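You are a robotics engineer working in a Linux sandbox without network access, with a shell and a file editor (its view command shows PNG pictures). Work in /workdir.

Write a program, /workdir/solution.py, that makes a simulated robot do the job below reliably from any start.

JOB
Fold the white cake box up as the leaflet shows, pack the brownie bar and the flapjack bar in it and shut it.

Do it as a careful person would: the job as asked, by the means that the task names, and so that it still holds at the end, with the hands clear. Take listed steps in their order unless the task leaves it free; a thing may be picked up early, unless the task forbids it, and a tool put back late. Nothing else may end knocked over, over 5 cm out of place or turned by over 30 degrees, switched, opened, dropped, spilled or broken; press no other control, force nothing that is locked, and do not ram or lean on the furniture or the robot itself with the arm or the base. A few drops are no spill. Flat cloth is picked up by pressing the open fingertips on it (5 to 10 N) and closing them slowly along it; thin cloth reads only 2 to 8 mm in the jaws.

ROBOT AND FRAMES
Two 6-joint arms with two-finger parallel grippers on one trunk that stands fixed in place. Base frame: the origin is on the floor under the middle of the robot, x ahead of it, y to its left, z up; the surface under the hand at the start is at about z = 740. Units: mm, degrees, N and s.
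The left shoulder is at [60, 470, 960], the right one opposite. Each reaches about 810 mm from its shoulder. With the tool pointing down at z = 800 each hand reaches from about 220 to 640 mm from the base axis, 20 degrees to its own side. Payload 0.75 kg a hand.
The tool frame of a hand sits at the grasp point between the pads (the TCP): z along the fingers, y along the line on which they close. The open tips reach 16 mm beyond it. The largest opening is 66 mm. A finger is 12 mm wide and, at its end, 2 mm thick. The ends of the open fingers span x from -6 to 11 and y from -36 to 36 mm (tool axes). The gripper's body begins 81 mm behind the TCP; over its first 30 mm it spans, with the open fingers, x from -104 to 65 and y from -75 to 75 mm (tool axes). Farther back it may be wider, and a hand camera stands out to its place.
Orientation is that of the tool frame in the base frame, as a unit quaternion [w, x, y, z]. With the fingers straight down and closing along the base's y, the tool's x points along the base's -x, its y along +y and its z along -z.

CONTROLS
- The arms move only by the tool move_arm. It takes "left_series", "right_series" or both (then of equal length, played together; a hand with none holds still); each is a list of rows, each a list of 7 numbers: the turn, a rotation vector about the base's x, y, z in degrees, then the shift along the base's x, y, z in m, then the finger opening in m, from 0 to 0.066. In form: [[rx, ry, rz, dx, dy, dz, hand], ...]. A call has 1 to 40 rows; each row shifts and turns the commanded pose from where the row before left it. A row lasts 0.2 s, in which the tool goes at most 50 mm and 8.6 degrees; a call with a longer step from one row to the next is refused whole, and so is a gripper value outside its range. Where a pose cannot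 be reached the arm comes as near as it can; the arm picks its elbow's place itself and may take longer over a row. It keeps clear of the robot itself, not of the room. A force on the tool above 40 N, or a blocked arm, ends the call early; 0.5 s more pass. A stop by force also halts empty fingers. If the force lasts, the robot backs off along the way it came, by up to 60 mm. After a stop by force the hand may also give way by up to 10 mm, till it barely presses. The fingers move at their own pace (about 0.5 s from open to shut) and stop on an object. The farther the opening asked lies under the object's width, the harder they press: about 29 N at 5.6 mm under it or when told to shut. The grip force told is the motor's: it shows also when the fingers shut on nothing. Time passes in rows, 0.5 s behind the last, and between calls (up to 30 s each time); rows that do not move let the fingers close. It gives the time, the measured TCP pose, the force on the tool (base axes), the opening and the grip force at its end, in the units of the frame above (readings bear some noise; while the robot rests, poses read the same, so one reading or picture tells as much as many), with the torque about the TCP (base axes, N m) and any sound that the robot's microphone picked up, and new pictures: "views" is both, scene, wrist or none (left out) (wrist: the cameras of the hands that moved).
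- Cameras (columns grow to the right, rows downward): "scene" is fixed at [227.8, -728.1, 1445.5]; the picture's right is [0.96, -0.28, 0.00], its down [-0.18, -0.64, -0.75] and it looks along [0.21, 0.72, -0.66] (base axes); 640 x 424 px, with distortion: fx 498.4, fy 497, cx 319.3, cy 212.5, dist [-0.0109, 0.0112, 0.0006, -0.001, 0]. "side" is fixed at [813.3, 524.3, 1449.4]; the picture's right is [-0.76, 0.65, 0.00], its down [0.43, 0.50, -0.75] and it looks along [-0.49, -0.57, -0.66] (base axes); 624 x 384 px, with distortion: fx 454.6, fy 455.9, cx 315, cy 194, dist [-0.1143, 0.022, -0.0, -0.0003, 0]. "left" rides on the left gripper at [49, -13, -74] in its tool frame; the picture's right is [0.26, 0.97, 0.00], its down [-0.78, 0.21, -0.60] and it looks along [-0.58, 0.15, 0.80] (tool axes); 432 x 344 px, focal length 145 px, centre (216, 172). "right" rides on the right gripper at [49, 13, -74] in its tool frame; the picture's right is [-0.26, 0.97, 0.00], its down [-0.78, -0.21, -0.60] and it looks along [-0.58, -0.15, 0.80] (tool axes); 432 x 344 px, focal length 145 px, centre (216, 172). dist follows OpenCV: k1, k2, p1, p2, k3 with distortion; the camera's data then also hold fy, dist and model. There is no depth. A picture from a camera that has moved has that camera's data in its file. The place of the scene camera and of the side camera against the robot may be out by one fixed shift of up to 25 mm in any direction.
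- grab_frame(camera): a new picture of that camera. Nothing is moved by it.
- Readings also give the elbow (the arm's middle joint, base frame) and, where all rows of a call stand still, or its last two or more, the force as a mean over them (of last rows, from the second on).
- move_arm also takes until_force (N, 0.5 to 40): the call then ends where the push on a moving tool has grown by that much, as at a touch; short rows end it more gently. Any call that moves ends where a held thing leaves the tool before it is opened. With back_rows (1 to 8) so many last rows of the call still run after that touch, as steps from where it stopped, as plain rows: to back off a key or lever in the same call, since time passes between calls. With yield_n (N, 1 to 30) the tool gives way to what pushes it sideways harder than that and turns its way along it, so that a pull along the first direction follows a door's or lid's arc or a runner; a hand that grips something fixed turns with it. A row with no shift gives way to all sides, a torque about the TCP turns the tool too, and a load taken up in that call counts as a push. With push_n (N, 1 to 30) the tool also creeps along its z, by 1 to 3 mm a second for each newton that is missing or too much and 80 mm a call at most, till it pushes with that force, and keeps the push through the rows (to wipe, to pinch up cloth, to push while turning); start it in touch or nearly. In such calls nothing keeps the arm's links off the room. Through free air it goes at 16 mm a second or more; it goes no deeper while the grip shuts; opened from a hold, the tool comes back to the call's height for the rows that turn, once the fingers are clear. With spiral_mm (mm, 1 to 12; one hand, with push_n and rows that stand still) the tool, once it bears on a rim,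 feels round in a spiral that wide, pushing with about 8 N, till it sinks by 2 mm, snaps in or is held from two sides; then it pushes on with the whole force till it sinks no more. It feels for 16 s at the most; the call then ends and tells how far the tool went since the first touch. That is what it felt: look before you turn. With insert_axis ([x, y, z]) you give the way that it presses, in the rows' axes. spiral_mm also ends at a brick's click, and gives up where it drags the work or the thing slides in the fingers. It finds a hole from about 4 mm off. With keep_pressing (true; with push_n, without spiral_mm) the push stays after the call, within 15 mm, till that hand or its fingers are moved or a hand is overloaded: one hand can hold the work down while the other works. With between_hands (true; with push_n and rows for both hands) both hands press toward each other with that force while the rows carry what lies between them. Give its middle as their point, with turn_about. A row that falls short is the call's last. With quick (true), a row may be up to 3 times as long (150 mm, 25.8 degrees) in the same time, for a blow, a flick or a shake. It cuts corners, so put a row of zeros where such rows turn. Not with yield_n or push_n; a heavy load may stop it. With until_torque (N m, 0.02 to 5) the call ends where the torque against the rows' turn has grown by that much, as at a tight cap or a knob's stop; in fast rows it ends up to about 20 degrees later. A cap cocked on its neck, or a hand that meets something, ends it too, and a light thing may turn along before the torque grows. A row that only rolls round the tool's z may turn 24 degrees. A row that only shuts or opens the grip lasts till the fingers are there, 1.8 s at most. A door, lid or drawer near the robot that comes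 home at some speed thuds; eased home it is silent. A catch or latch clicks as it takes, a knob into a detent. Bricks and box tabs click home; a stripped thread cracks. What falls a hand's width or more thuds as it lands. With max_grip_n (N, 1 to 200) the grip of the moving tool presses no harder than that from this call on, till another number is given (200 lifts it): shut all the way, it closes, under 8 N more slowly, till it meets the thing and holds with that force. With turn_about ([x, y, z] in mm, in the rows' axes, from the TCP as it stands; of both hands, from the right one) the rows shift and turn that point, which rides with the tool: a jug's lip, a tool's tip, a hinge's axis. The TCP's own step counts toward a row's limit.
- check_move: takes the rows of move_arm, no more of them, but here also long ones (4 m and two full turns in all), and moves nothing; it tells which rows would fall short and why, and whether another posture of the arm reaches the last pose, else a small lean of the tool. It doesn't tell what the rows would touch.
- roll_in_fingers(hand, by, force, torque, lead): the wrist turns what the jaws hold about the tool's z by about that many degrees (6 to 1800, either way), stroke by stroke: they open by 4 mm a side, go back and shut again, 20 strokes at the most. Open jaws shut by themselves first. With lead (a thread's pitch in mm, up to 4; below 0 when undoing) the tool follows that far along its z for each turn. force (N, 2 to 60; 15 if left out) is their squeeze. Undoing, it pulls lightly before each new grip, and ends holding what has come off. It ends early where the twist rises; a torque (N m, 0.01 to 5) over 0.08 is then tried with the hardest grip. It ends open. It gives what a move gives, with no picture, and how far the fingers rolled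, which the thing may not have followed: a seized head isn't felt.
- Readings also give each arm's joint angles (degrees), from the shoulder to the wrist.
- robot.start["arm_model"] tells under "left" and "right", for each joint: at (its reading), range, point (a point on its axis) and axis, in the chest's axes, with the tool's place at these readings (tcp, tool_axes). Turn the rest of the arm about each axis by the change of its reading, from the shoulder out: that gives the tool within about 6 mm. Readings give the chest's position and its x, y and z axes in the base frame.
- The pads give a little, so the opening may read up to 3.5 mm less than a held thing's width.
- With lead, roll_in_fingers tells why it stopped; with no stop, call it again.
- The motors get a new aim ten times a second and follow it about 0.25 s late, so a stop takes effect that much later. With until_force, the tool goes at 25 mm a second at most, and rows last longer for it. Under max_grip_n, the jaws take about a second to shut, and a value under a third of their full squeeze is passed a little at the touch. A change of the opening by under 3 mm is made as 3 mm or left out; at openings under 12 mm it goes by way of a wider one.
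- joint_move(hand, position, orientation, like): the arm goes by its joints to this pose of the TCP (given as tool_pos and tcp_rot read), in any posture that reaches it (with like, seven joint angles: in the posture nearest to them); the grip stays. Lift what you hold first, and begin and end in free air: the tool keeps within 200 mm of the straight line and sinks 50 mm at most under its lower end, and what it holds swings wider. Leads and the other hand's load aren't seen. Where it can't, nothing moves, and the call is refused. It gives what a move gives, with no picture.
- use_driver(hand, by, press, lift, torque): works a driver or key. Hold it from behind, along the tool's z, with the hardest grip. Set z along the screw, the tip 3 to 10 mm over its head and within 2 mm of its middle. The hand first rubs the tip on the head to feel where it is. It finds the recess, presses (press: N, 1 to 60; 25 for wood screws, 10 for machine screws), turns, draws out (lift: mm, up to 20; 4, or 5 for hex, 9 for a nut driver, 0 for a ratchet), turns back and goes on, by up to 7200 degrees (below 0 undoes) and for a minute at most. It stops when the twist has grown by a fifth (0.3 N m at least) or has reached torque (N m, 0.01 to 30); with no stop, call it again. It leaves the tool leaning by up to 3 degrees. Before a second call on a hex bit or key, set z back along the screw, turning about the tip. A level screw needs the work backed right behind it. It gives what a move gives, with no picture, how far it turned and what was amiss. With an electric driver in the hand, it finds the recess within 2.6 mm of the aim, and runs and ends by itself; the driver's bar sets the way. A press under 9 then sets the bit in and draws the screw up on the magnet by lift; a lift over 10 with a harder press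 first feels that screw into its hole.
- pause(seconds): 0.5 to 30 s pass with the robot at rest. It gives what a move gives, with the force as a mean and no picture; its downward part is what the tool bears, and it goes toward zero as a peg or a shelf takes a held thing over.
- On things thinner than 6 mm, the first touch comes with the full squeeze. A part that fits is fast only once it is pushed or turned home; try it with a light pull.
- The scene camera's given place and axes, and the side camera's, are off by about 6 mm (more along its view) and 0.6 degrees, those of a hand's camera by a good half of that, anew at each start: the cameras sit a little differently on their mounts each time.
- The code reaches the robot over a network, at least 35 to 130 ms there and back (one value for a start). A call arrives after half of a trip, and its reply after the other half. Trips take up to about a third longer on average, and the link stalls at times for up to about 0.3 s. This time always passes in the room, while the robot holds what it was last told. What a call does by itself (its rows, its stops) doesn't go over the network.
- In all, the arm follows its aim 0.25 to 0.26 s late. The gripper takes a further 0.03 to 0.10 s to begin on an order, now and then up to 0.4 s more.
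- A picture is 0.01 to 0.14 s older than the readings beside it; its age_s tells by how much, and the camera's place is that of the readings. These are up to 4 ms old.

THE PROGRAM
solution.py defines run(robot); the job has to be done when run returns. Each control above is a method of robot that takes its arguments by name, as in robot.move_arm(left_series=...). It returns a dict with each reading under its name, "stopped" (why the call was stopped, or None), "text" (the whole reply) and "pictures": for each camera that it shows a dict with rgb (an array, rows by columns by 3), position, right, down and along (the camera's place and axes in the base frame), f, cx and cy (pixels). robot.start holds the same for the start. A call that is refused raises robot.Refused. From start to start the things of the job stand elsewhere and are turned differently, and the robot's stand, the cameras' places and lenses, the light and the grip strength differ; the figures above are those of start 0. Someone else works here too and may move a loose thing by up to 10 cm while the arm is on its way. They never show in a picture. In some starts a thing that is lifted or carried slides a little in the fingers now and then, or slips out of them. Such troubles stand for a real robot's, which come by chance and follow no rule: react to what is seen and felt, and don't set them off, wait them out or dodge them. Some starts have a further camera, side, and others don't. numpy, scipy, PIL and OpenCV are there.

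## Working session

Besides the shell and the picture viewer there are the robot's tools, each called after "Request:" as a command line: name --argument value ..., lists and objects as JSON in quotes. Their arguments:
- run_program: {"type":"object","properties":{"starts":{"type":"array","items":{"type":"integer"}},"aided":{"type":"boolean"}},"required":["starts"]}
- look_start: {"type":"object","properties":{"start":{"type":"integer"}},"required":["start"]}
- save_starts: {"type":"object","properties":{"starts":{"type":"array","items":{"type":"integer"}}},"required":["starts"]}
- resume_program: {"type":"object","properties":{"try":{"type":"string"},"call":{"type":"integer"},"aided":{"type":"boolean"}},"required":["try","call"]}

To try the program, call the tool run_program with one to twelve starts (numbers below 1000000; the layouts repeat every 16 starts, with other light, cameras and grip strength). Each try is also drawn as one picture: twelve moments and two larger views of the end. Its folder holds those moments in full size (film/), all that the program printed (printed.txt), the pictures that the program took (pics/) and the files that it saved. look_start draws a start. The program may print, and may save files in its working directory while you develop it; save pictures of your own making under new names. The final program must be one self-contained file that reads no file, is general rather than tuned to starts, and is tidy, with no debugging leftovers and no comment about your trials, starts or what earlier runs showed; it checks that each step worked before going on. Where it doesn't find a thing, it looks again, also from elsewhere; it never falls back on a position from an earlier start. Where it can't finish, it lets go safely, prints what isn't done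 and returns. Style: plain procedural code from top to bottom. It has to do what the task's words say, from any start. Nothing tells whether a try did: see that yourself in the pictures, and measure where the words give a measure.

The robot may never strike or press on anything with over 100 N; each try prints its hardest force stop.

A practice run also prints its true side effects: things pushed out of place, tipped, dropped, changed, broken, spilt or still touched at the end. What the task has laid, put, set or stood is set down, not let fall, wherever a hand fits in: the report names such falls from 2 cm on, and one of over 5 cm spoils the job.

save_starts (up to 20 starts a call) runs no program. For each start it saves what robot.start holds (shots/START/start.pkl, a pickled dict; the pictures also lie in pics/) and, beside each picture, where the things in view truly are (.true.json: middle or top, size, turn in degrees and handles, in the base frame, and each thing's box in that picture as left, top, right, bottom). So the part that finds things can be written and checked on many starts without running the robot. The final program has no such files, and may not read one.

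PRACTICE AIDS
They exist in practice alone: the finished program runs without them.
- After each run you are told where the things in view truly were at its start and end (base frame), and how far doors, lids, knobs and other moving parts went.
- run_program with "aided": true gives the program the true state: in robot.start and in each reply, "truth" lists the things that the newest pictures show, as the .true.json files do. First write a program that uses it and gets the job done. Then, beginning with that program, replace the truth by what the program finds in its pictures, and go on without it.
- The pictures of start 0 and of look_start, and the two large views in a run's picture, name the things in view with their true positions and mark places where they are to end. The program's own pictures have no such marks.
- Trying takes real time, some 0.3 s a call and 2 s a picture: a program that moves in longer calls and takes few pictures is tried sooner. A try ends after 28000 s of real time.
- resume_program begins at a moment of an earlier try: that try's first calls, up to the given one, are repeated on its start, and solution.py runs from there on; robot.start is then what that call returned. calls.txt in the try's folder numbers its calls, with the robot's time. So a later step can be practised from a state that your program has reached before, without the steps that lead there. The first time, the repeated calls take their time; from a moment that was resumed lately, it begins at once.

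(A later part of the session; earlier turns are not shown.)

View /workdir/runs/164_start1035/film.png

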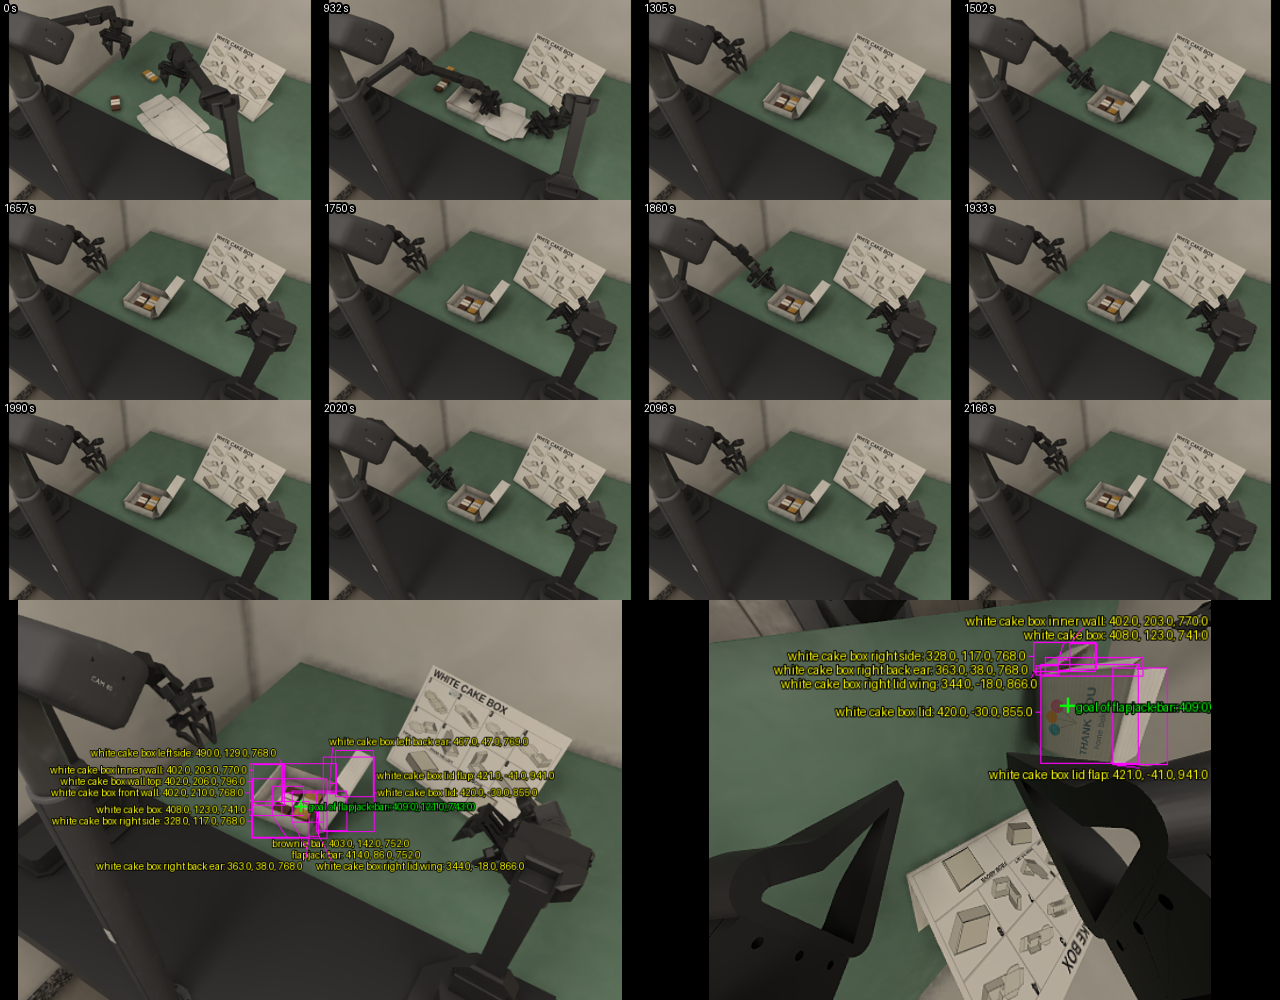

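View /workdir/v/end.png

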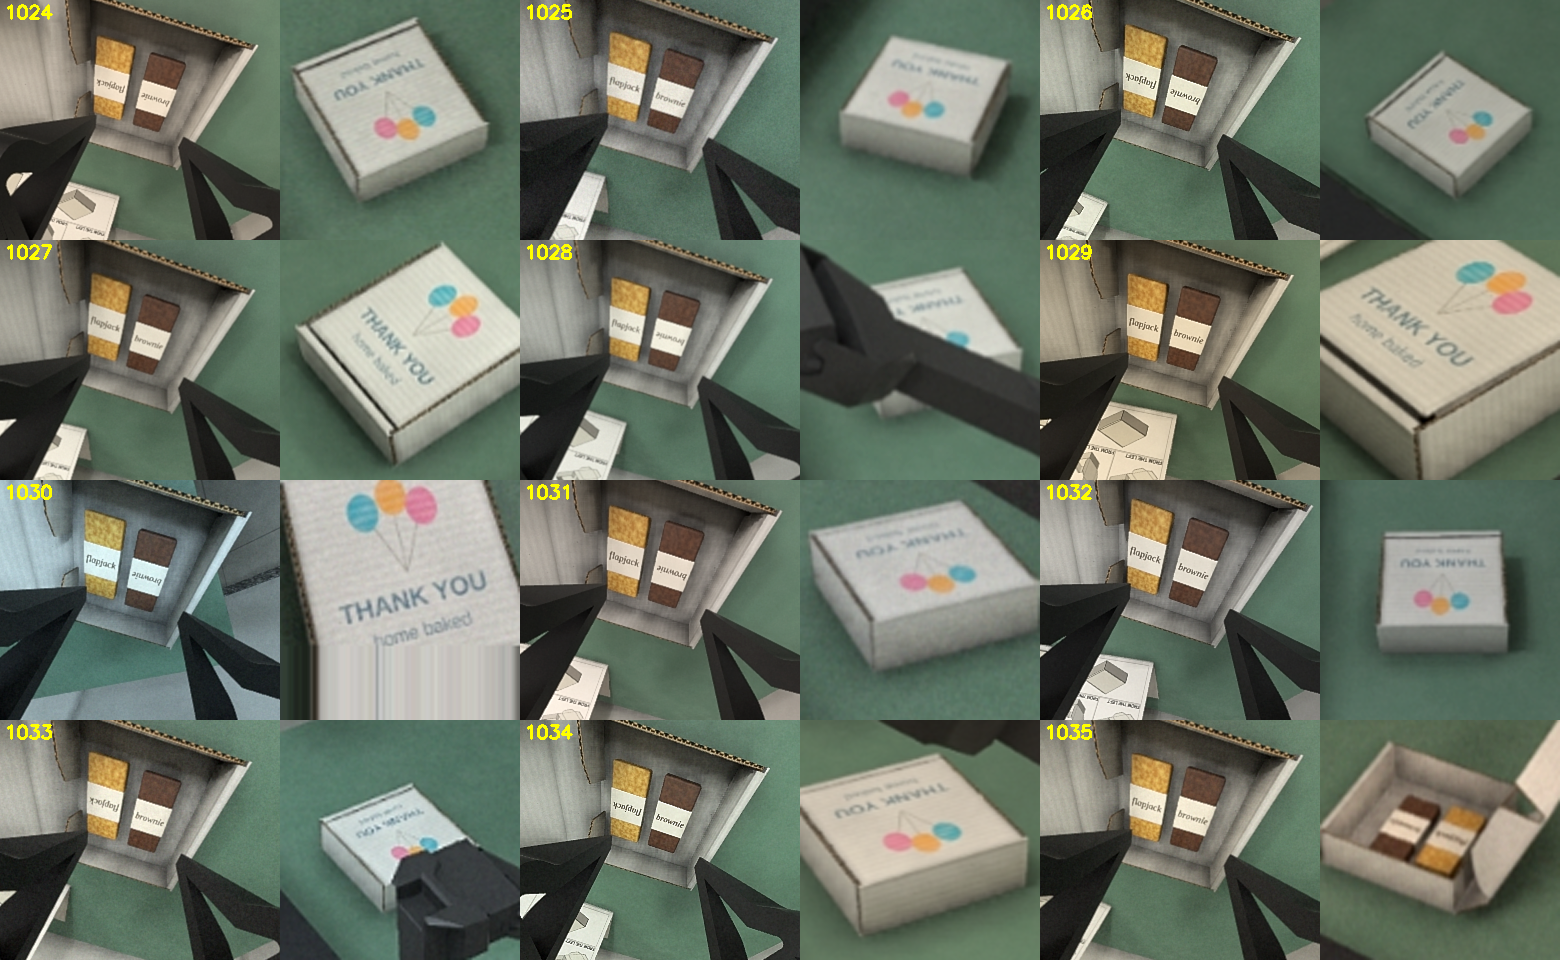

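```bash
cd /workdir && cat src/5run.py
```

```text
# ---------------------------------------------------------------- the job

ATTEMPTS = 12
# Each part of the job with its steps; a step looks first, acts, and returns whether it has worked.
JOB = [("finding the flat box", [(calibrate, SURVEY[::2]), (choose_places,)]),
       ("sliding it to where both hands reach it", [(bring_blank,), (calibrate, SURVEY), (move_on, "sides")]),
       ("raising its sides", [(step, ("side", side)) for step in (lift_flap, fold_flap) for side in (-1, 1)]),
       ("folding its ears in", [(fold_ear, 1, -1), (fold_ear, -1, -1), (move_on, "front"),
                                (fold_ear, 1, 1), (fold_ear, -1, 1)]),
       ("raising its front wall", [(lift_flap, "inner"), (lift_flap, "inner"), (raise_front,)]),
       ("locking its inner wall", [(roll_front,)]),
       ("raising its back wall", [(move_on, "lid"), (lift_flap, ("wing", -1)), (lift_flap, ("wing", 1)),
                                  (lift_flap, "flap"), (raise_back,)]),
       ("folding the lid's wings and flap", [(fold_flap, ("wing", -1)), (fold_flap, ("wing", 1)), (fold_flap, "flap"),
                                             (stand_lid,)]),
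       ("packing the brownie bar", [(pack, "brownie", 22)]),
       ("packing the flapjack bar", [(pack, "flapjack", -40)]),
       ("shutting the box", [(shut,)])]


def back_off():
    """Let go of whatever the fingers touch, and take both hands out of the way; one that holds the card down goes last."""
    for _ in range(3):
        try:
            for hand in sorted(HANDS, key=lambda hand: state[hand]["push"].any()):
                if tip_of(hand)[2] < TABLE + 200:
                    bear(hand, 0)
                    grip(hand, min(66, state[hand]["width"] + 15) if state[hand]["width"] > 2 else 0)
                    move(**{hand: drawn_back(hand)}, step=12)
                rest(hand)
            return
        except (Failed, state["robot"].Refused) as trouble:
            print("Backing off:", trouble)


def carry_out(step, *arguments):
    """Repeat a step till it has worked; back off whenever it is cut short, and put the box back if it was pushed away."""
    state["firmness"] = 1.0
    for state["attempt"] in range(ATTEMPTS):
        try:
            if state["part"]:
                place_box(max(-6, 12 - 4 * state["attempt"]))
            if step(*arguments):
                return True
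        except (Failed, state["robot"].Refused) as trouble:
            print("Cut short in %s:" % step.__name__, trouble)
            back_off()
            if "sides" in state:
                find_box_again()
    return False


def run(robot):
    set_up(robot)
    for index, (_, steps) in enumerate(JOB):
        if not all(carry_out(*step) for step in steps):
            back_off()
            print("Not done: " + ", ".join(part for part, _ in JOB[index:]) + ".")
            return
    print("The box is folded, packed and shut.")
```

```bash
cd /workdir && cat src/1core.py
```

```text
"""Fold the white cake box, pack the brownie bar and the flapjack bar in it, and shut it."""

import contextlib
import itertools

import numpy as np
import cv2
from scipy.ndimage import map_coordinates
from scipy.spatial.transform import Rotation

# ---------------------------------------------------------------- geometry

HANDS = ("left", "right")
TABLE = 740.0
DOWN, ALONG_X, ALONG_Y = np.array([0, 0, -1.0]), np.array([1.0, 0, 0]), np.array([0, 1.0, 0])
TIP = np.array([3.5, 0.0, 16.0])            # middle of the shut fingers' edge, tool frame
JOINTS = [0, 1, 3, 4, 5, 6]                 # the readings list a fixed joint too
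STIFFNESS = np.array([200.0, 260, 230, 70, 150, 70])    # N m per radian at each joint
HOLD = 24.0                                 # N with which a hand keeps the card in place
state = {}


class Failed(Exception):
    """A step could not be carried through."""


class Slipped(Failed):
    """A move ended because something left the fingers."""


def unit(v):
    v = np.asarray(v, float)
    return v / np.linalg.norm(v)


def turn(rotvec):
    return cv2.Rodrigues(np.asarray(rotvec, float))[0]


def rotvec(R):
    return Rotation.from_matrix(R).as_rotvec()


def frame(z, y):
    """Tool axes with the fingers along z, closing as nearly along y as can be."""
    z = unit(z)
    y = unit(y - z * np.dot(y, z))
    return np.column_stack([np.cross(y, z), y, z])


def read_pose(reply, hand):
    w, x, y, z = reply[hand + "_tcp_rot"]
    return np.array(reply[hand + "_tool_pos"], float), Rotation.from_quat([x, y, z, w]).as_matrix()


# ---------------------------------------------------------------- arm model

def forward(arm, q):
    """TCP, tool axes, joint points and joint axes at the joint angles q."""
    R, t, points, axes = np.eye(3), np.zeros(3), np.empty((6, 3)), np.empty((6, 3))
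    for i in range(6):
        points[i], axes[i] = R @ arm["point"][i] + t, R @ arm["axis"][i]
        R = R @ turn(arm["axis"][i] * (q[i] - arm["at"][i]))
        t = points[i] - R @ arm["point"][i]
    return R @ arm["tcp"] + t, R @ arm["axes"], points, axes


def inverse(arm, p, R, q):
    """Joint angles near q for a pose, and the distance that is left."""
    q, (low, high) = q.copy(), arm["range"].T
    for _ in range(40):
        p0, R0, points, axes = forward(arm, q)
        error = np.concatenate([p - p0, 200 * cv2.Rodrigues(R @ R0.T)[0].ravel()])
        if np.abs(error).max() < 0.01:
            break
        J = np.vstack([np.cross(axes, p0 - points).T, 200 * axes.T])
        while True:     # joints at the end of their range are left out, one by one
            step = np.linalg.solve(J.T @ J + np.eye(6), J.T @ error)
            blocked = np.abs(step) * np.where(step < 0, q <= low, q >= high)
            if blocked.max() < 1e-9:
                break
            J[:, blocked.argmax()] = 0
        q = np.clip(q + step * min(1, 0.4 / (np.abs(step).max() + 1e-12)), low, high)
    return q, np.linalg.norm(error)


def gravity(arm, q):
    """Rough torque of the arm's own weight at each joint, N m."""
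    p, R, points, axes = forward(arm, q)
    masses = ((1, 0.8, 0.3 * points[1] + 0.7 * points[2]), (2, 0.32, (points[2] + points[3]) / 2),
              (3, 0.41, 0.3 * points[3] + 0.7 * points[4]), (4, 0.12, (points[4] + points[5]) / 2),
              (5, 0.6, p + R @ [-20, 0, -105]))
    torque = np.zeros(6)
    for last, mass, at in masses:
        lever = at - points[:last + 1]
        torque[:last + 1] += 0.00981 * mass * (axes[:last + 1, 1] * lever[:, 0] - axes[:last + 1, 0] * lever[:, 1])
    return torque


def true_pose(arm, q, cal=None):
    """Where the TCP really is at the joint readings q.  cal: joint zeros, tilt and shift of the foot, camera mount."""
    cal = arm["cal"] if cal is None else cal
    p, R = forward(arm, q + np.radians(cal[:6]))[:2]
    tilt, foot = turn(np.radians(cal[6:9])), arm["point"][1]
    return foot + tilt @ (p - foot) + cal[9:12], tilt @ R


def joints_for(arm, p, R, q):
    """Joint readings at which the TCP really has this pose."""
    cal = arm["cal"]
    tilt, foot, zero = turn(np.radians(cal[6:9])), arm["point"][1], np.radians(cal[:6])
    q, left = inverse(arm, foot + tilt.T @ (p - foot - cal[9:12]), tilt.T @ R, q + zero)
    return q - zero, left


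def take_readings(reply):
    state["clicks"] += str(reply.get("heard")).count("click")
    for hand in HANDS:
        arm = state[hand]
        if hand + "_tool_pos" in reply:
            q = np.radians(np.array(reply[hand + "_joint angles"])[JOINTS])
            p, R = read_pose(reply, hand)
            for _ in range(2):
                p0, R0, points, axes = forward(arm, q)
                J = np.vstack([np.cross(axes, p0 - points).T, 80 * axes.T])
                q = q + np.linalg.solve(J.T @ J + 1500 * np.eye(6), J.T @ np.r_[p - p0, 80 * rotvec(R @ R0.T)])
            arm.update(q=q, width=reply[hand + "_width"], force=np.array(reply[hand + "_wrist_force"], float))
    return reply


def set_up(robot):
    state.clear()
    state.update(robot=robot, part=None, folds={}, tilts={}, clicks=0, attempt=0, firmness=1.0)
    start = robot.start
    chest = np.array([0, 0, round(start["chest position"][2])])
    for hand in HANDS:
        model = start["arm_model"][hand]
        state[hand] = {
            "at": np.radians(np.array(model["at"])[JOINTS]),
            "range": np.radians(np.array(model["range"])[JOINTS]),
            "point": np.array(model["point"])[JOINTS] + chest,
            "axis": np.array([unit(a) for a in np.array(model["axis"])[JOINTS]]),
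            "tcp": np.array(model["tcp"]) + chest,
            "axes": Rotation.from_matrix(np.array(model["tool_axes"]).T).as_matrix(),
            "cal": np.zeros(18),
            "lead": np.zeros((2, 6)),
            "astray": False,
            "opening": float(start[hand + "_width"])}
        state[hand]["range"][2, 0] = 0.35       # the elbow is never quite stretched
    take_readings(start)
    for hand in HANDS:
        take_as_idle(state[hand])


# ---------------------------------------------------------------- motion

def dead_band(arm, q):
    """How far the command has to lead each joint to move it down (row 0) and up (row 1)."""
    torque = gravity(arm, q)
    sag = -torque * [0, 0.21, 0.12, 0.5, 0.1, 0]
    friction = np.array([0.18, 0.45 + 0.1 * abs(torque[1]), 0.55, 0.2, 0.27, 0.25])
    return np.radians([sag - friction, sag + friction]) + arm["lead"]


def take_as_idle(arm):
    """Take the arm's command to be the one that just holds it where it is."""
    arm["lead"] -= arm["lead"].mean(0)
    arm.update(aim=arm["q"] + dead_band(arm, arm["q"]).mean(0), goal=true_pose(arm, arm["q"]), push=np.zeros(3))


def interpolate(hand, way, step, degrees):
    """Short steps from the hand's last goal through waypoints (position, axes, opening[, force of the fingertips])."""
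    arm = state[hand]
    (p0, R0), w0, f0, poses = arm["goal"], arm["opening"], arm["push"], []
    for p, R, w, *force in way:
        p, R, w = p0 if p is None else np.asarray(p, float), R0 if R is None else R, w0 if w is None else w
        f = np.asarray(force[0], float) if force else np.zeros(3)
        rv = rotvec(R @ R0.T)
        a, b = p0 + R0 @ TIP, p + R @ TIP
        n = int(max(np.linalg.norm(b - a) / step, np.degrees(np.linalg.norm(rv)) / degrees, np.linalg.norm(f - f0) / 8)) + 1
        for t in np.arange(1, n + 1) / n:
            Rt = turn(rv * t) @ R0
            poses.append((a + t * (b - a) - Rt @ TIP, Rt, w, f0 + t * (f - f0)))
        p0, R0, w0, f0 = p, R, w, f
    return poses


def force_lead(arm, q, force):
    """How far the command has to lead each joint for the fingertips to push with this force."""
    p, R, points, axes = forward(arm, q)
    return np.cross(axes, p + R @ TIP - points) @ force * state["firmness"] / 1000 / STIFFNESS


def rows_for(hand, poses):
    """move_arm rows that lead the joints through the poses, with their friction fed forward."""
    arm = state[hand]
    q, at, aim, rows = arm["q"], arm["q"].copy(), arm["aim"].copy(), []
    p0, R0 = forward(arm, aim)[:2]
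    way, push = np.zeros(6), arm["push"]
    for p, R, w, force in poses:
        q, left = joints_for(arm, p, R, q)
        if left > 3 + 0.4 * max(0, (p + R @ TIP)[2] - TABLE - 20):
            raise Failed("the %s hand can't reach %s" % (hand, np.round(p)))
        band = dead_band(arm, q) + force_lead(arm, q, force)
        moved = np.abs(q - at) > np.radians([0.04, 0.05, 0.08, 0.15, 0.1, 0.2])
        urged = np.where(moved, q - at, force_lead(arm, q, force - push))
        driven = np.abs(urged) > 0.0006
        way = np.where(driven, np.sign(urged), way)
        at, push = np.where(moved, q, at), force
        aim = np.where(driven, q + np.where(way > 0, band[1], band[0]), np.clip(aim, at + band[0], at + band[1]))
        p1, R1 = forward(arm, aim)[:2]
        rv = np.degrees(rotvec(R1 @ R0.T))
        n = int(max(np.linalg.norm(p1 - p0) / 48, np.linalg.norm(rv) / 8.4)) + 1
        rows += [[*(rv / n).tolist(), *((p1 - p0) / n / 1000).tolist(), min(66.0, max(0.0, float(w))) / 1000]] * n
        p0, R0 = p1, R1
    return rows, {"aim": aim, "wanted": q, "way": way, "goal": poses[-1][:2], "opening": poses[-1][2],
                  "push": poses[-1][3]}


def send(series, **options):
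    """Play rows.  A stop leaves both arms idle where they are, so a hand that held the card down has to press again."""
    reply = take_readings(state["robot"].move_arm(**{hand + "_series": rows for hand, rows in series.items()}, **options))
    if reply["stopped"] or "out of reach" in reply["text"]:
        held = {hand: state[hand]["push"] @ DOWN for hand in HANDS if hand not in series and state[hand]["push"].any()}
        for hand in HANDS:
            take_as_idle(state[hand])
            state[hand]["astray"] = True
        for hand, force in held.items():
            press_down(hand, min(force, HOLD))
        why = reply["stopped"] or "a row was out of reach"
        if "left the tool" in why:
            raise Slipped(why)
        state["firmness"] = max(0.5, state["firmness"] - 0.15)
        raise Failed(why)
    return reply


def move(left=None, right=None, step=25.0, degrees=6.0, free=True, views=None, **options):
    """Move the hands through their waypoints; in free air the friction estimate learns from the result."""
    series, plans = {}, {}
    for hand, way in (("left", left), ("right", right)):
        if way is not None:
            way = [way] if isinstance(way, tuple) else way
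            series[hand], plans[hand] = rows_for(hand, interpolate(hand, way, step, degrees))
    count = max(len(rows) for rows in series.values()) + 1
    for rows in series.values():
        rows += [[0.0] * 6 + [rows[-1][6]]] * (count - len(rows))
    for first in range(0, count, 40):
        if views and first + 40 >= count:
            options["views"] = views
        reply = send({hand: rows[first:first + 40] for hand, rows in series.items()}, **options)
    for hand, plan in plans.items():
        arm = state[hand]
        arm.update(plan)
        if free and arm["astray"]:
            arm["aim"], arm["astray"] = arm["aim"] + arm["q"] - plan["wanted"], False
        elif free:
            miss = np.clip(plan["wanted"] - arm["q"], -0.03, 0.03)
            arm["lead"] += miss * np.where(plan["way"] == [[-1], [1]], 0.8, 0.4) * (plan["way"] != 0)
    return reply


def shift_aim(hand, aim, push):
    """Take the command to these joint angles while the fingertips rest on something."""
    arm = state[hand]
    (p0, R0), (p1, R1) = forward(arm, arm["aim"])[:2], forward(arm, aim)[:2]
    row = [*(np.degrees(rotvec(R1 @ R0.T)) / 4).tolist(), *((p1 - p0) / 4000).tolist(), float(arm["opening"]) / 1000]
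    send({hand: [row] * 4})
    arm.update(aim=aim, goal=true_pose(arm, arm["q"]), push=push)


def bear(hand, force):
    """Let the fingertips push down with this force on what they touch, beyond the joints' friction."""
    arm = state[hand]
    lead, band = force_lead(arm, arm["q"], force * DOWN), dead_band(arm, arm["q"])
    shift_aim(hand, arm["q"] + lead + band.mean(0) + np.clip(lead / 0.003, -1, 1) * (band[1] - band[0]) / 2, force * DOWN)


def press_down(hand, force=HOLD):
    """Push down till this force is read, friction included; so a push can come close to the force stop and stay under it."""
    arm = state[hand]
    for _ in range(3):
        lacking = (force * DOWN + arm["force"]) * [0.35, 0.35, 0.8]
        shift_aim(hand, arm["aim"] + force_lead(arm, arm["q"], lacking), force * DOWN)


def brush(hand, way, **options):
    """Move along the card that the other hand holds down; go on if the jaws nip it in passing and lose it again."""
    for rest_of_way in (way, way[-1], way[-1], way[-1]):
        with contextlib.suppress(Slipped):
            return move(**{hand: rest_of_way}, free=False, **options)
    raise Failed("the card keeps catching in the jaws")


def grip(hand, opening, force=200):
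    """Set the opening and the limit of the squeeze; returns the width reached."""
    state[hand]["opening"] = opening
    return send({hand: [[0.0] * 6 + [opening / 1000]] * 2}, max_grip_n=force)[hand + "_width"]


def dwell(seconds=7.0):
    """Wait; a crease that is kept bent meanwhile sets."""
    take_readings(state["robot"].pause(seconds=seconds))


def tip_of(hand):
    p, R = true_pose(state[hand], state[hand]["q"])
    return p + R @ TIP


def miss_of(hand):
    p, R = state[hand]["goal"]
    return tip_of(hand) - (p + R @ TIP)


def settle(*hands, within=1.2, tries=4):
    """Repeat the last goal till the fingertips are on it."""
    for _ in range(tries):
        off = [hand for hand in hands if np.linalg.norm(miss_of(hand)) > within]
        if not off:
            break
        move(**{hand: (None, None, None) for hand in off})


def posture(hand, pose):
    """Joint angles for a pose with the wrist bent the usual way, or None if it is out of reach."""
    arm = state[hand]
    for roll in (0.0, 2.0, -2.0):
        q, left = joints_for(arm, *pose[:2], np.array([0.9, 0.4, 1.3, 0.0, 1.0, roll]))
        if left < 0.5 and q[4] > 0.15 and abs(q[3]) < 2.4 and abs(q[5]) < 2.95:
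            return q
    return None


def swing(hand, pose, start=None):
    """Waypoints that take the arm to a pose by its joints."""
    arm = state[hand]
    q0 = joints_for(arm, *(start or arm["goal"])[:2], arm["q"])[0]
    q1 = posture(hand, pose)
    if q1 is None:
        raise Failed("the %s hand can't reach %s" % (hand, np.round(pose[0])))
    count = int(np.abs(q1 - q0).max() / 0.1) + 1
    return [(*true_pose(arm, q0 + (q1 - q0) * (i + 1) / count), pose[2]) for i in range(count)]


def raised(pose, height):
    """The pose with its fingertips at least this high over the table."""
    p, R = pose[:2]
    return p + [0, 0, max(0.0, TABLE + height - (p + R @ TIP)[2])], R, pose[2] if len(pose) > 2 else None


def travel(hand, pose, height=110.0, **options):
    """Go up to a safe height, across, and down to the pose."""
    up = raised(state[hand]["goal"], height)
    return move(**{hand: [up] + swing(hand, raised(pose, height), up) + [pose]}, step=35, degrees=8, **options)
```

```bash
cd /workdir && cat src/4fold.py | head -330
```

```text
# ---------------------------------------------------------------- flaps

# For each flap: the point of its crease at which it is lifted, and its length from there.
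FLAPS = {("side", -1): ((-81.5, -55), 53.5), ("side", 1): ((81.5, -55), 53.5), "inner": ((0, 146.3), 52.5),
         ("wing", -1): ((-77.1, -245), 45.3), ("wing", 1): ((77.1, -245), 45.3), "flap": ((0, -303), 44.9)}


def hold(hand, along, lean=0.65):
    """Keep the card down with the shut fingertips, at this place on its middle line."""
    if state[hand]["push"].any() and np.linalg.norm(tip_of(hand) - to_base(state["box"], (0, along, 0))) < 20:
        return
    z, y = ((0.1, -lean, -1), -ALONG_X) if hand == "left" else ((0, lean, -1), ALONG_X)
    let_go(hand)
    travel(hand, at((0, along, 16), z, y))
    locate_box()
    move(**{hand: at((0, along, 16), z, y)})
    settle(hand, within=2, tries=1)
    move(**{hand: at((0, along, 2), z, y)}, step=4, free=False)
    press_down(hand)


def lift_flap(name):
    """Pin the card beside a crease with one fingertip, take the flat flap's edge on the other pad, and tip the hand.

    The hand lands with its weight on the outer tip, which slides along the table to the edge as the tilt is eased."""
    (hinge, length), outward, shift = FLAPS[name], PANELS[name][1], np.zeros(3)
    hand, pin, angle = ("left", 4.5, 33.5) if name == "inner" else ("right", min(12.0, 61 - length), 36.5)
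    y, wide = ALONG_Y if outward[1] else -ALONG_X, length + pin + 5
    tilt = state["tilts"].get(name, 2.35 + 0.1 * pin + 0.15 * outward[0])
    # The joints' friction adds to the press at a near flap and takes from it at a far one.
    light, firm = 18 + 4 * outward[0], 25 + 5 * outward[0]

    def fingers(tipped, height, opening, press=0.0, width=None):
        z = DOWN + np.tan(np.radians(tipped)) * outward
        p, R, _ = at([*hinge, height] - pin * outward, z, y, width or opening, -np.sign(outward @ y))
        return p + shift, R, opening, press * DOWN

    def pinch(tipped, press, opening=length - 8):
        return fingers(tipped, 2, opening, press, length + pin * np.cos(np.radians(tipped)))

    def inner_tip():
        return from_base(state["box"], tip_of(hand)) @ outward - state[hand]["width"] / 2

    if hand == "right":
        rest("left")
    travel(hand, fingers(-tilt, 25, wide), 70)
    locate_box()
    move(**{hand: fingers(-tilt, 14, wide)})
    for _ in range(4):
        settle(hand)
        move(**{hand: [fingers(-tilt, 2, wide), fingers(-tilt, 2, wide, light)]}, step=4, free=False)
        off = (miss_of(hand) + shift) * [1, 1, 0]
        if abs(off @ place_of(state["box"])[1] @ outward) < 2:
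            break
        shift -= 0.8 * off
        move(**{hand: [fingers(-tilt, 3, wide), fingers(-tilt, 14, wide)]}, step=4, free=False)
    else:
        return False
    landed = inner_tip()
    move(**{hand: [pinch(a - tilt, light) for a in (0, 0, *np.linspace(0, 1.6, 14))]}, free=False, max_grip_n=6)
    skidded = inner_tip() - landed > pin / 2 + 2
    tipping = [pinch(a, light) for a in (-1, 0, 1, 2.5)] + [pinch(a, firm) for a in np.linspace(4, angle, 10)]
    squeeze = move(**{hand: tipping}, free=False, max_grip_n=9)[hand + "_grip_force"]
    with contextlib.suppress(Slipped):
        bear(hand, 8)
    easing = [pinch(angle, 8, state[hand]["width"] + 3), fingers(angle, 3, wide - 4, 4), fingers(angle, 10, wide)]
    move(**{hand: easing}, step=8, free=False, max_grip_n=200)
    move(**{hand: fingers(angle / 2, 70, 66)}, step=15)
    state["folds"][name] = 17 if squeeze > 3 else 5
    if squeeze > 3 or locate_box(name) > 10:
        return True
    state["tilts"][name] = np.clip(tilt + (-0.5 if skidded else 0.4), 1.5, 5.0)
    return False


def pad_by(hinge, outward, y, opening=66, tilt=5.0):
    """Waypoints for the pad of an open hand beside a flap: by distance outward from its hinge, height and push."""
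    def pad(distance, height, push=(0, 0)):
        z = DOWN - np.tan(np.radians(tilt)) * outward
        pose = at([*hinge, height] + distance * outward, z, y, opening, np.sign(outward @ y))
        return *pose, place_of(state["box"])[1] @ (push[0] * outward - push[1] * DOWN)

    return pad


def fold_over(pad, length, angle, push):
    """Catch the lifted edge of a flap on the right pad, lead it over to an angle and let the crease set there.

    A stiff crease holds the finger back, so its tip keeps well under the edge till the flap is upright."""
    def over(a, force):
        c, s = np.cos(np.radians(a)), np.sin(np.radians(a))
        height = (1.5 + (length - 9) * s - 1.5 * c) * np.interp(a, (70, 105), (0.8, 1))
        return pad((length - 9) * c + 1.5 * s, height, (-force * s, force * min(c, 0)))

    travel("right", pad(length + 8, 14), 75)
    move(right=[pad(length + 8, 1), pad(length - 2, 1)], step=8, free=False)
    arc = [over(a, min(push, 4 + state["attempt"])) for a in (10, 25, 45, 70, 90, 105, 125, 140) if a < angle - 8]
    move(right=arc + [over(angle - 8, push)], step=5, free=False)
    dwell(2)
    move(right=over(angle, push), step=2, free=False)
    dwell()
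    move(right=[over(angle - 20, 0), over(angle - 55, 0), pad(35, length + 15)], step=10)


def fold_flap(name):
    """Bend a side or a lid wing so far that it springs back to square.

    The lid's flap is bent less: its spring against the front wall is what keeps the lid shut."""
    (hinge, length), outward = FLAPS[name], PANELS[name][1]
    enough = 55 if name == "flap" else 80
    if locate_box(name) < enough:
        if state["folds"][name] < 12 and state["attempt"] and not lift_flap(name):
            return False
        if name == "flap":
            hold("left", -185, 0.55)
            fold_over(pad_by(hinge, outward, ALONG_Y, 25, 35), length, 115, 3)
        elif name[0] == "wing":
            hold("left", -185, 0.55)
            fold_over(pad_by((hinge[0], -268), outward, ALONG_X), length, 152 - 3 * outward[0], 7)
        else:
            hold("left", 35)
            fold_over(pad_by(hinge, outward, ALONG_X), length, 158, 7)
            state["folds"].update({("ear", name[1], end): -32 for end in (-1, 1)})
        locate_box(name)
    return state["folds"][name] >= enough


# ---------------------------------------------------------------- ears

def fold_ear(side, end):
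    """Sweep an ear round with the inner finger, well past square, while the outer finger backs the side wall.

    The finger sinks while the ear points outward and rises once it points in.  That keeps the side wall from leaning in,
    which would dig the ear's corner into the crease that it has to cross."""
    def fingers(inner, outer, along, height, lean=0.8):
        z = (-0.012 * max(0, inner - 105) * (side < 0), -lean * end, -1)
        return at((side * (inner + outer) / 2, end * (83.2 + along), height), z, -end * ALONG_X, outer - inner)

    def sweep(a, outer=0, lean=0.8):
        across, along = 45 * np.sin(np.radians(a)), 45 * np.cos(np.radians(a))
        inner = 82.7 - across + 1.5 * np.sign(along)
        height = np.interp(a, (-10, 10, 30, 88, 105, 157), (12, 13, 21, 18.5, 16.5, 14.5))
        return fingers(inner, max(inner, outer), along + np.interp(a, (-10, 30), (10, 7)), height, lean)

    hand, name, wide = "left" if end > 0 else "right", ("ear", side, end), 135 if side > 0 else 130
    hold(*(("right", -25) if end > 0 else ("left", 100)))
    travel(hand, fingers(wide, wide, 95, 45), 90)
    locate_box()
    move(**{hand: [fingers(wide, wide, 72, 24), fingers(wide, wide, 44 - 2 * side, 24)]}, step=10)
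    to_square = [sweep(-10), sweep(10), sweep(30, 70), sweep(50, 92), sweep(70, 99), sweep(88, 99, 0.55)]
    beyond = [sweep(a, outer, 0.3) for a, outer in ((105, 96), (120, 88), (135, 85), (149 if end > 0 else 157, 85))]
    move(**{hand: to_square}, step=8, free=False)
    brush(hand, beyond, step=6)
    dwell()
    move(**{hand: [fingers(inner, 85, -30, 15, 0.3) for inner in (47, 38, 29, 20, 17, 17)]}, free=False)
    reply = move(**{hand: [fingers(22, 88, -33, 25, 0.3), fingers(24, 90, -30, 75, 0.3)]}, step=15, views="wrist")
    state["folds"][name] = read_ear(views_in(reply)[0], name)
    return state["folds"][name] >= 80 - 2 * state["attempt"]


# ---------------------------------------------------------------- the front wall

ROLLING_X = 40      # the left hand rolls the wall off its middle, which leaves the right hand room on its top


def jaws(lower, upper, x=0, press=0):
    """Waypoint of the left hand with its two fingertips at these (Y, Z) of the box frame."""
    across = np.subtract(lower, upper)
    pose = at((x, *np.add(lower, upper) / 2), (0, across[1], -across[0]), (0, *across), np.linalg.norm(across))
    return *pose, press * DOWN


def raise_front():
    """Get a finger under the inner wall's lifted edge and lead the front wall up against the ears."""
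    if locate_box("front") < 20:
        hold("right", -25)
        if state["attempt"] and not lift_flap("inner"):
            return False
        pad = pad_by((0, 86.7), ALONG_Y, ALONG_Y, 52, 45)
        travel("left", pad(125, 35), 70)
        move(left=pad(122, 6), step=10, free=False)
        move(left=[pad(103, 4), pad(99, 14)], step=6, free=False)
        arc = ((93, 25), (90, 40), (88, 55), (88, 70), (88, 85), (88, 95))
        move(left=[pad(r * np.cos(np.radians(a)), r * np.sin(np.radians(a))) for r, a in arc], step=10, free=False)
        dwell(3)
        move(left=[pad(40, 85), pad(90, 90), pad(125, 90)], step=15)
        locate_box("front")
    return state["folds"]["front"] >= 20


def astride(y, height, tilt=0, opening=0):
    """Waypoint of the left fingers on both sides of the rolled wall."""
    return at((ROLLING_X, y, height), (0, np.tan(np.radians(tilt)), -1), ALONG_Y, opening)


def pinch_wall():
    """Squeeze the inner wall flat against the front wall."""
    for _ in range(6):
        grip("left", 0)
        move(left=astride(82, 15, -2), degrees=2, free=False)
        if state["left"]["width"] < 11:
            break
        grip("left", 45)
        move(left=astride(81, 14, 10, 45), free=False)
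    if not 5 < state["left"]["width"] < 11:
        raise Failed("the inner wall doesn't lie against the front wall")


def stroke_down(y):
    """Pinch the wall high up and let the pads slide down it, which drags its tabs into their slots."""
    grip("left", 16, 3)
    move(left=astride(y, 28, 0, 16), step=8, free=False)
    grip("left", 0)
    grip("left", 0, 14)
    move(left=[(*astride(y, 13), 18 * DOWN), (*astride(y, 8), 21 * DOWN)], step=2, free=False)
    bear("left", 6)
    grip("left", 0, 3)


def seat_tabs():
    """Press on the top of the rolled wall with the right hand till its tabs click, and let the creases set so."""
    def rim(x, y, height, press=0.0):
        z = (0.8, 0.35, -1)
        return *at((x, y, height), z, np.cross(ALONG_Y, z)), press * DOWN

    bear("left", 6)
    let_go("right")
    wall, aside = from_base(state["box"], tip_of("left"))[1], rim(-120, -10, 110)
    travel("right", aside)
    move(right=rim(-62, wall - 3, 70), step=15)
    settle("right", within=1.5)
    move(right=[rim(-62, wall - 3, 57), rim(-62, wall - 3, 55, 20)], step=4, free=False)
    press_down("right", 34)
    grip("left", 0, 3)
    for _ in range(3):
        if state["clicks"] < 2:
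            stroke_down(wall)
    grip("left", 25)
    move(left=raised(state["left"]["goal"], 80), step=15)
    dwell()
    let_go("right")
    move(right=aside, step=15)


def roll_front():
    """Stand the front wall up with one finger, roll its top and the inner wall over the ears with the other, and lock it."""
    def rising(angle, opening):
        angle, tilt = np.radians([angle, 48])
        upper = np.array([86.7 + 94 * np.cos(angle), 1.5 + 94 * np.sin(angle)])
        return jaws(upper + opening * np.array([np.cos(tilt), -np.sin(tilt)]), upper, ROLLING_X)

    if state["attempt"] and locate_box("front", "top", "inner") < 70:
        state["clicks"] = 0
    hold("right", -25)
    if state["attempt"] and state["folds"]["top"] + state["folds"]["inner"] > 58:
        # The wall leans out with its top already hooked over, so the lower finger keeps low and close to it.
        travel("left", jaws((160, 32), (133, 90), ROLLING_X), 80)
        path = [(108, 32, 83, 90), (87, 40, 64, 92), (86, 40, 55, 72), (86, 36, 49, 56), (87, 29, 47, 37)]
    else:
        travel("left", jaws((205.1, 69.9), (205, 70), ROLLING_X), 70)
        move(left=jaws((185.1, 54.9), (185, 55), ROLLING_X), step=15)
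        move(left=[rising(35, 0.1), rising(55, 15), rising(70, 35), rising(85, 55)], step=10, free=False)
        path = [(110, 55, 68, 95), (98, 46, 52, 85), (95, 38, 42, 70), (94, 32, 39, 53), (94, 26, 44, 34)]
    for tips in path + [(92, 24, 50, 29), (91, 22, 56, 25), (91, 19, 63, 21), (90, 16, 70, 17)]:
        brush("left", [jaws(tips[:2], tips[2:], ROLLING_X)], step=6, degrees=4)
    brush("left", [(*astride(y, 14), 5 * DOWN) for y in (80, 82)], step=6, degrees=5, max_grip_n=4)
    state["folds"].update(front=90, top=90, inner=90)
    pinch_wall()
    seat_tabs()
    rest(*HANDS)
    rolled = locate_box("front", "top", "inner") > 78 and state["folds"]["top"] + state["folds"]["inner"] > 130
    return rolled and (state["clicks"] >= 2 or state["attempt"] >= 4)


# ---------------------------------------------------------------- sliding the half-folded box

def on_front(height, opening=0.0, tipped=0.0):
    """Waypoint of the left fingers astride the front wall, with the box tipped over its front edge."""
    R = turn([-np.radians(tipped), 0, 0])
    return at([0, 88.2, 0] + R @ [0, -4.8, height], R @ DOWN, ALONG_Y, opening)


def take_front(height, force):
    """Grip the rolled front wall with the left hand."""
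    travel("left", on_front(75, 40), 90)
    locate_box()
    move(left=on_front(75, 40))
    settle("left", within=2)
    move(left=on_front(height, 40), step=10)
    if not 5 < grip("left", 0, force) < 13:
        raise Failed("the front wall isn't between the fingers")


def shift_box(place):
    """Take the box by its rolled front wall and slide it to a place."""
    take_front(30, 15)
    state["box"] = place.copy()
    move(left=on_front(30), step=10, degrees=3)
    settle("left", within=2)
    grip("left", 40)
    move(left=on_front(90, 40), step=15)


def draw_box(place):
    """Slide the box to a place with a hand that holds it down."""
    hand, along = ("right", -25) if "front" in state["folds"] else ("left", 100)
    hold(hand, along)
    shift, (p, R) = np.array([*(place - state["box"])[:2], 0]), state[hand]["goal"]
    shift, force = shift + 6 * unit(shift), 8 * unit(shift) + 20 * DOWN     # the card trails the command
    move(**{hand: [(p, R, None, force), (p + shift, R, None, force), (p + shift, R, None, 20 * DOWN)]}, step=10, free=False)
    state["box"] = state["box"] + [*(tip_of(hand) - p - R @ TIP)[:2], 0]


def place_box(slack):
    """Bring the box to the place for the present part of the work, unless it lies there or its lid is already over."""
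    place, degrees = state[state["part"]], 4 + slack / 2 if state["part"] == "lid" else 90
    if not lies_at(place, 14 + slack, degrees):
        rest(*HANDS)
        if state["part"] != "lid":
            draw_box(place)
        elif "back" not in state["folds"] or locate_box("back", "lid") < 60:
            shift_box(place)
        rest(*HANDS)
        locate_box()
    return lies_at(place, 14 + slack, degrees)


def move_on(part):
```

```bash
cd /workdir && cat src/4fold.py | tail -n +331
```

```text
    """Go over to the next part of the work, with the bars out of its way."""
    clear_bars()
    state["part"] = part
    return place_box(2 * state["attempt"])


# ---------------------------------------------------------------- the back wall and the lid

FROM_BEHIND = (0, 1, -1)    # the right fingers' direction when they work on the lid's outside


def on_panel(name, point, **folds):
    """Where a point of the flat blank lies in the box frame with some creases at other angles."""
    origin, axes = folded(BASE, {**state["folds"], **folds})[name]
    return origin + axes @ point - [0, 0, TABLE]


def raise_back():
    """Lead the back wall up to square by the lid's flap, then lay the lid out again for its wings to be folded.

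    The back ears are nudged in first: the wall would wedge under one that stood out."""
    def fingers(back, lid, opening, finger):
        point = on_panel("flap", (0, -325, 1.5 + 2.5 * finger), back=back, lid=lid)
        return at(np.maximum(point, [0, -400, 1 + 0.7 * opening * (finger > 0)]), FROM_BEHIND, ALONG_Y, opening, finger)

    def below(y, height):
        return at((0, y, height), FROM_BEHIND, ALONG_Y, 40, -1)

    if state["attempt"] and locate_box("flap") < 10 and not lift_flap("flap"):
        return False
    hold("left", 0)
    nudges = [at((x, y, 28), FROM_BEHIND, ALONG_Y) for x in (-48, 48) for y in (-112, -62, -112)]
    travel("right", nudges[0], 90)
    move(right=nudges, step=10, free=False)
    travel("right", below(-360, 25), 75)
    move(right=[below(-358, 5), below(-336, 3)], step=8, free=False)
    for back in (4, 10, 20, 30, 40, 50, 60, 70, 80, 90):
        move(right=fingers(back, min(20 + state["attempt"], 0.7 * back), 40, -1), step=12, free=False)
    risen = locate_box("back", "lid") > 70
    way_down = [fingers(70, 12, 40, -1), fingers(55, 8, 40, -1)] + [fingers(a, 0, 40, 1) for a in (45, 35, 25, 15)]
    move(right=way_down, step=25, free=False)
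    move(right=[fingers(8, 0, 16, 1), fingers(0, 0, 16, 1)], step=10, free=False)
    state["folds"].update(back=1, lid=0)
    dwell()
    hold("left", -185, 0.55)
    move(right=[below(-330, 2), below(-365, 4), below(-375, 50)], step=15, free=False)
    return risen


def behind_lid(back, lid, along=70.0):
    """Waypoint of the shut right fingertips on the outside of the lid."""
    return at(on_panel("lid", (0, -139.7 - along, -2), back=back, lid=lid), FROM_BEHIND, -ALONG_X)


def stand_lid():
    """Tip the box forward to get a finger under its lid, and set the back wall's crease so that the lid stays up."""
    rest(*HANDS)
    if locate_box("back", "lid") < 28:
        travel("right", at((0, -345, 15), FROM_BEHIND, -ALONG_X), 100)
        settle("right", within=2)
        take_front(25, 20)
        move(left=[on_front(25, 0, a) for a in (5, 10, 15, 20)], degrees=3, free=False)
        move(right=at((0, -275, 8), FROM_BEHIND, -ALONG_X), step=12, free=False)
        move(left=[on_front(25, 0, a) for a in (15, 10, 5, 0)], degrees=3, free=False)
        for arc in ((15, 25, 35, 45), (55, 65, 75, 85, 92)):
            move(right=[behind_lid(a, min(20, 0.5 * a), 135) for a in arc], step=15, free=False)
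        dwell()
        move(right=[behind_lid(a, 8, 135) for a in (75, 60, 45, 30, 20)], step=20, free=False)
        grip("left", 40)
        move(left=on_front(90, 40), right=drawn_back("right"), step=15)
        rest(*HANDS)
        locate_box("back", "lid")
    return state["folds"]["back"] >= 28


def lies_in_box(pose):
    return np.abs(from_base(state["box"], to_base(pose, BAR_OUTLINE))[:, :2]).max() < 88


def pack(name, along):
    """Lay a bar across the box's floor at this place."""
    views = views_in(rest(*HANDS, views="both"))
    locate_box()
    pose = find_bar(name, views)
    if not lies_in_box(pose):
        spot = np.array([*to_base(state["box"], (0, along, 0))[:2], state["box"][2] + 90])
        carry_bar(name, pose, [spot], CARD, 72)
    score, pose = search_bar(overlook(state["box"]), name, state["box"], CARD)
    return score > 0.4 and lies_in_box(pose)


def lead_lid():
    """With the left fingers on the rim, push the back wall up and the lid over till its flap nears the front wall."""
    def rim(y, height, press=0.0):
        return *at((0, y, height), (0.1, -1, -1), -ALONG_X), press * DOWN

    travel("left", rim(84, 70), 110)
    locate_box()
    move(left=rim(84, 70))
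    settle("left", within=2)
    move(left=[rim(84, 58), rim(84, 56, 12)], step=4, free=False)
    travel("right", behind_lid(20, 0, 120), 120)
    move(right=behind_lid(20, 0))
    settle("right", within=2)
    move(right=[behind_lid(a, min(20, 0.3 * a)) for a in (35, 45, 55, 65, 75, 85, 91)], step=20, free=False)
    for arc in ((30, 36), (42, 48), (55, 62)):
        move(right=[behind_lid(91, a) for a in arc], step=8, free=False)
    move(left=[rim(84, 58), rim(90, 62), rim(150, 90), rim(150, 150)], step=12, free=False)


def tuck_flap():
    """With the right fingers behind the box, pinch the flap in over the lid's corner and press the lid home."""
    def corner(lid, flap, gap=0.0):
        return jaws(on_panel("flap", (0, -334, -gap), back=89, lid=lid, flap=flap)[1:],
                    on_panel("lid", (0, -278, -gap), back=89, lid=lid)[1:])

    def behind(y, height):
        return at((0, y, height), FROM_BEHIND, -ALONG_X)

    p, R, opening, _ = corner(69, 70, 8)
    move(left=swing("left", (p - 25 * R[:, 2], R, opening)), right=behind_lid(91, 65), step=20)
    settle("left", within=1.5)
    move(left=corner(69, 70), step=5, free=False)
    move(right=[behind_lid(91, 55), behind(-104, 72), behind(-102, 36), behind(-91, 36)], step=10, free=False)
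    for lid, flap in ((69, 82), (69, 93), (69, 104), (69, 116), (73, 116), (77, 116)):
        move(left=corner(lid, flap), step=3, degrees=3, free=False)
    down = [jaws((82, 62), (46, 84)), jaws((83, 61), (48, 72)), jaws((82.5, 59), (50, 59))]
    move(left=down, step=3, degrees=3, free=False)
    move(left=jaws((82.5, 55), (50, 55), press=12), step=3, free=False)
    dwell()
    move(left=[jaws((82.5, 58), (50, 58)), jaws((82.5, 100), (50, 100))], right=[behind(-105, 40), behind(-130, 80)],
         step=8, free=False)


def is_shut():
    rest(*HANDS)
    return locate_box("back", "lid") + state["folds"]["lid"] > 172


def shut():
    if not is_shut():
        lead_lid()
        tuck_flap()
        state["folds"].update(back=88, lid=92, flap=87)
        dwell(5)
        return is_shut()
    return True
```

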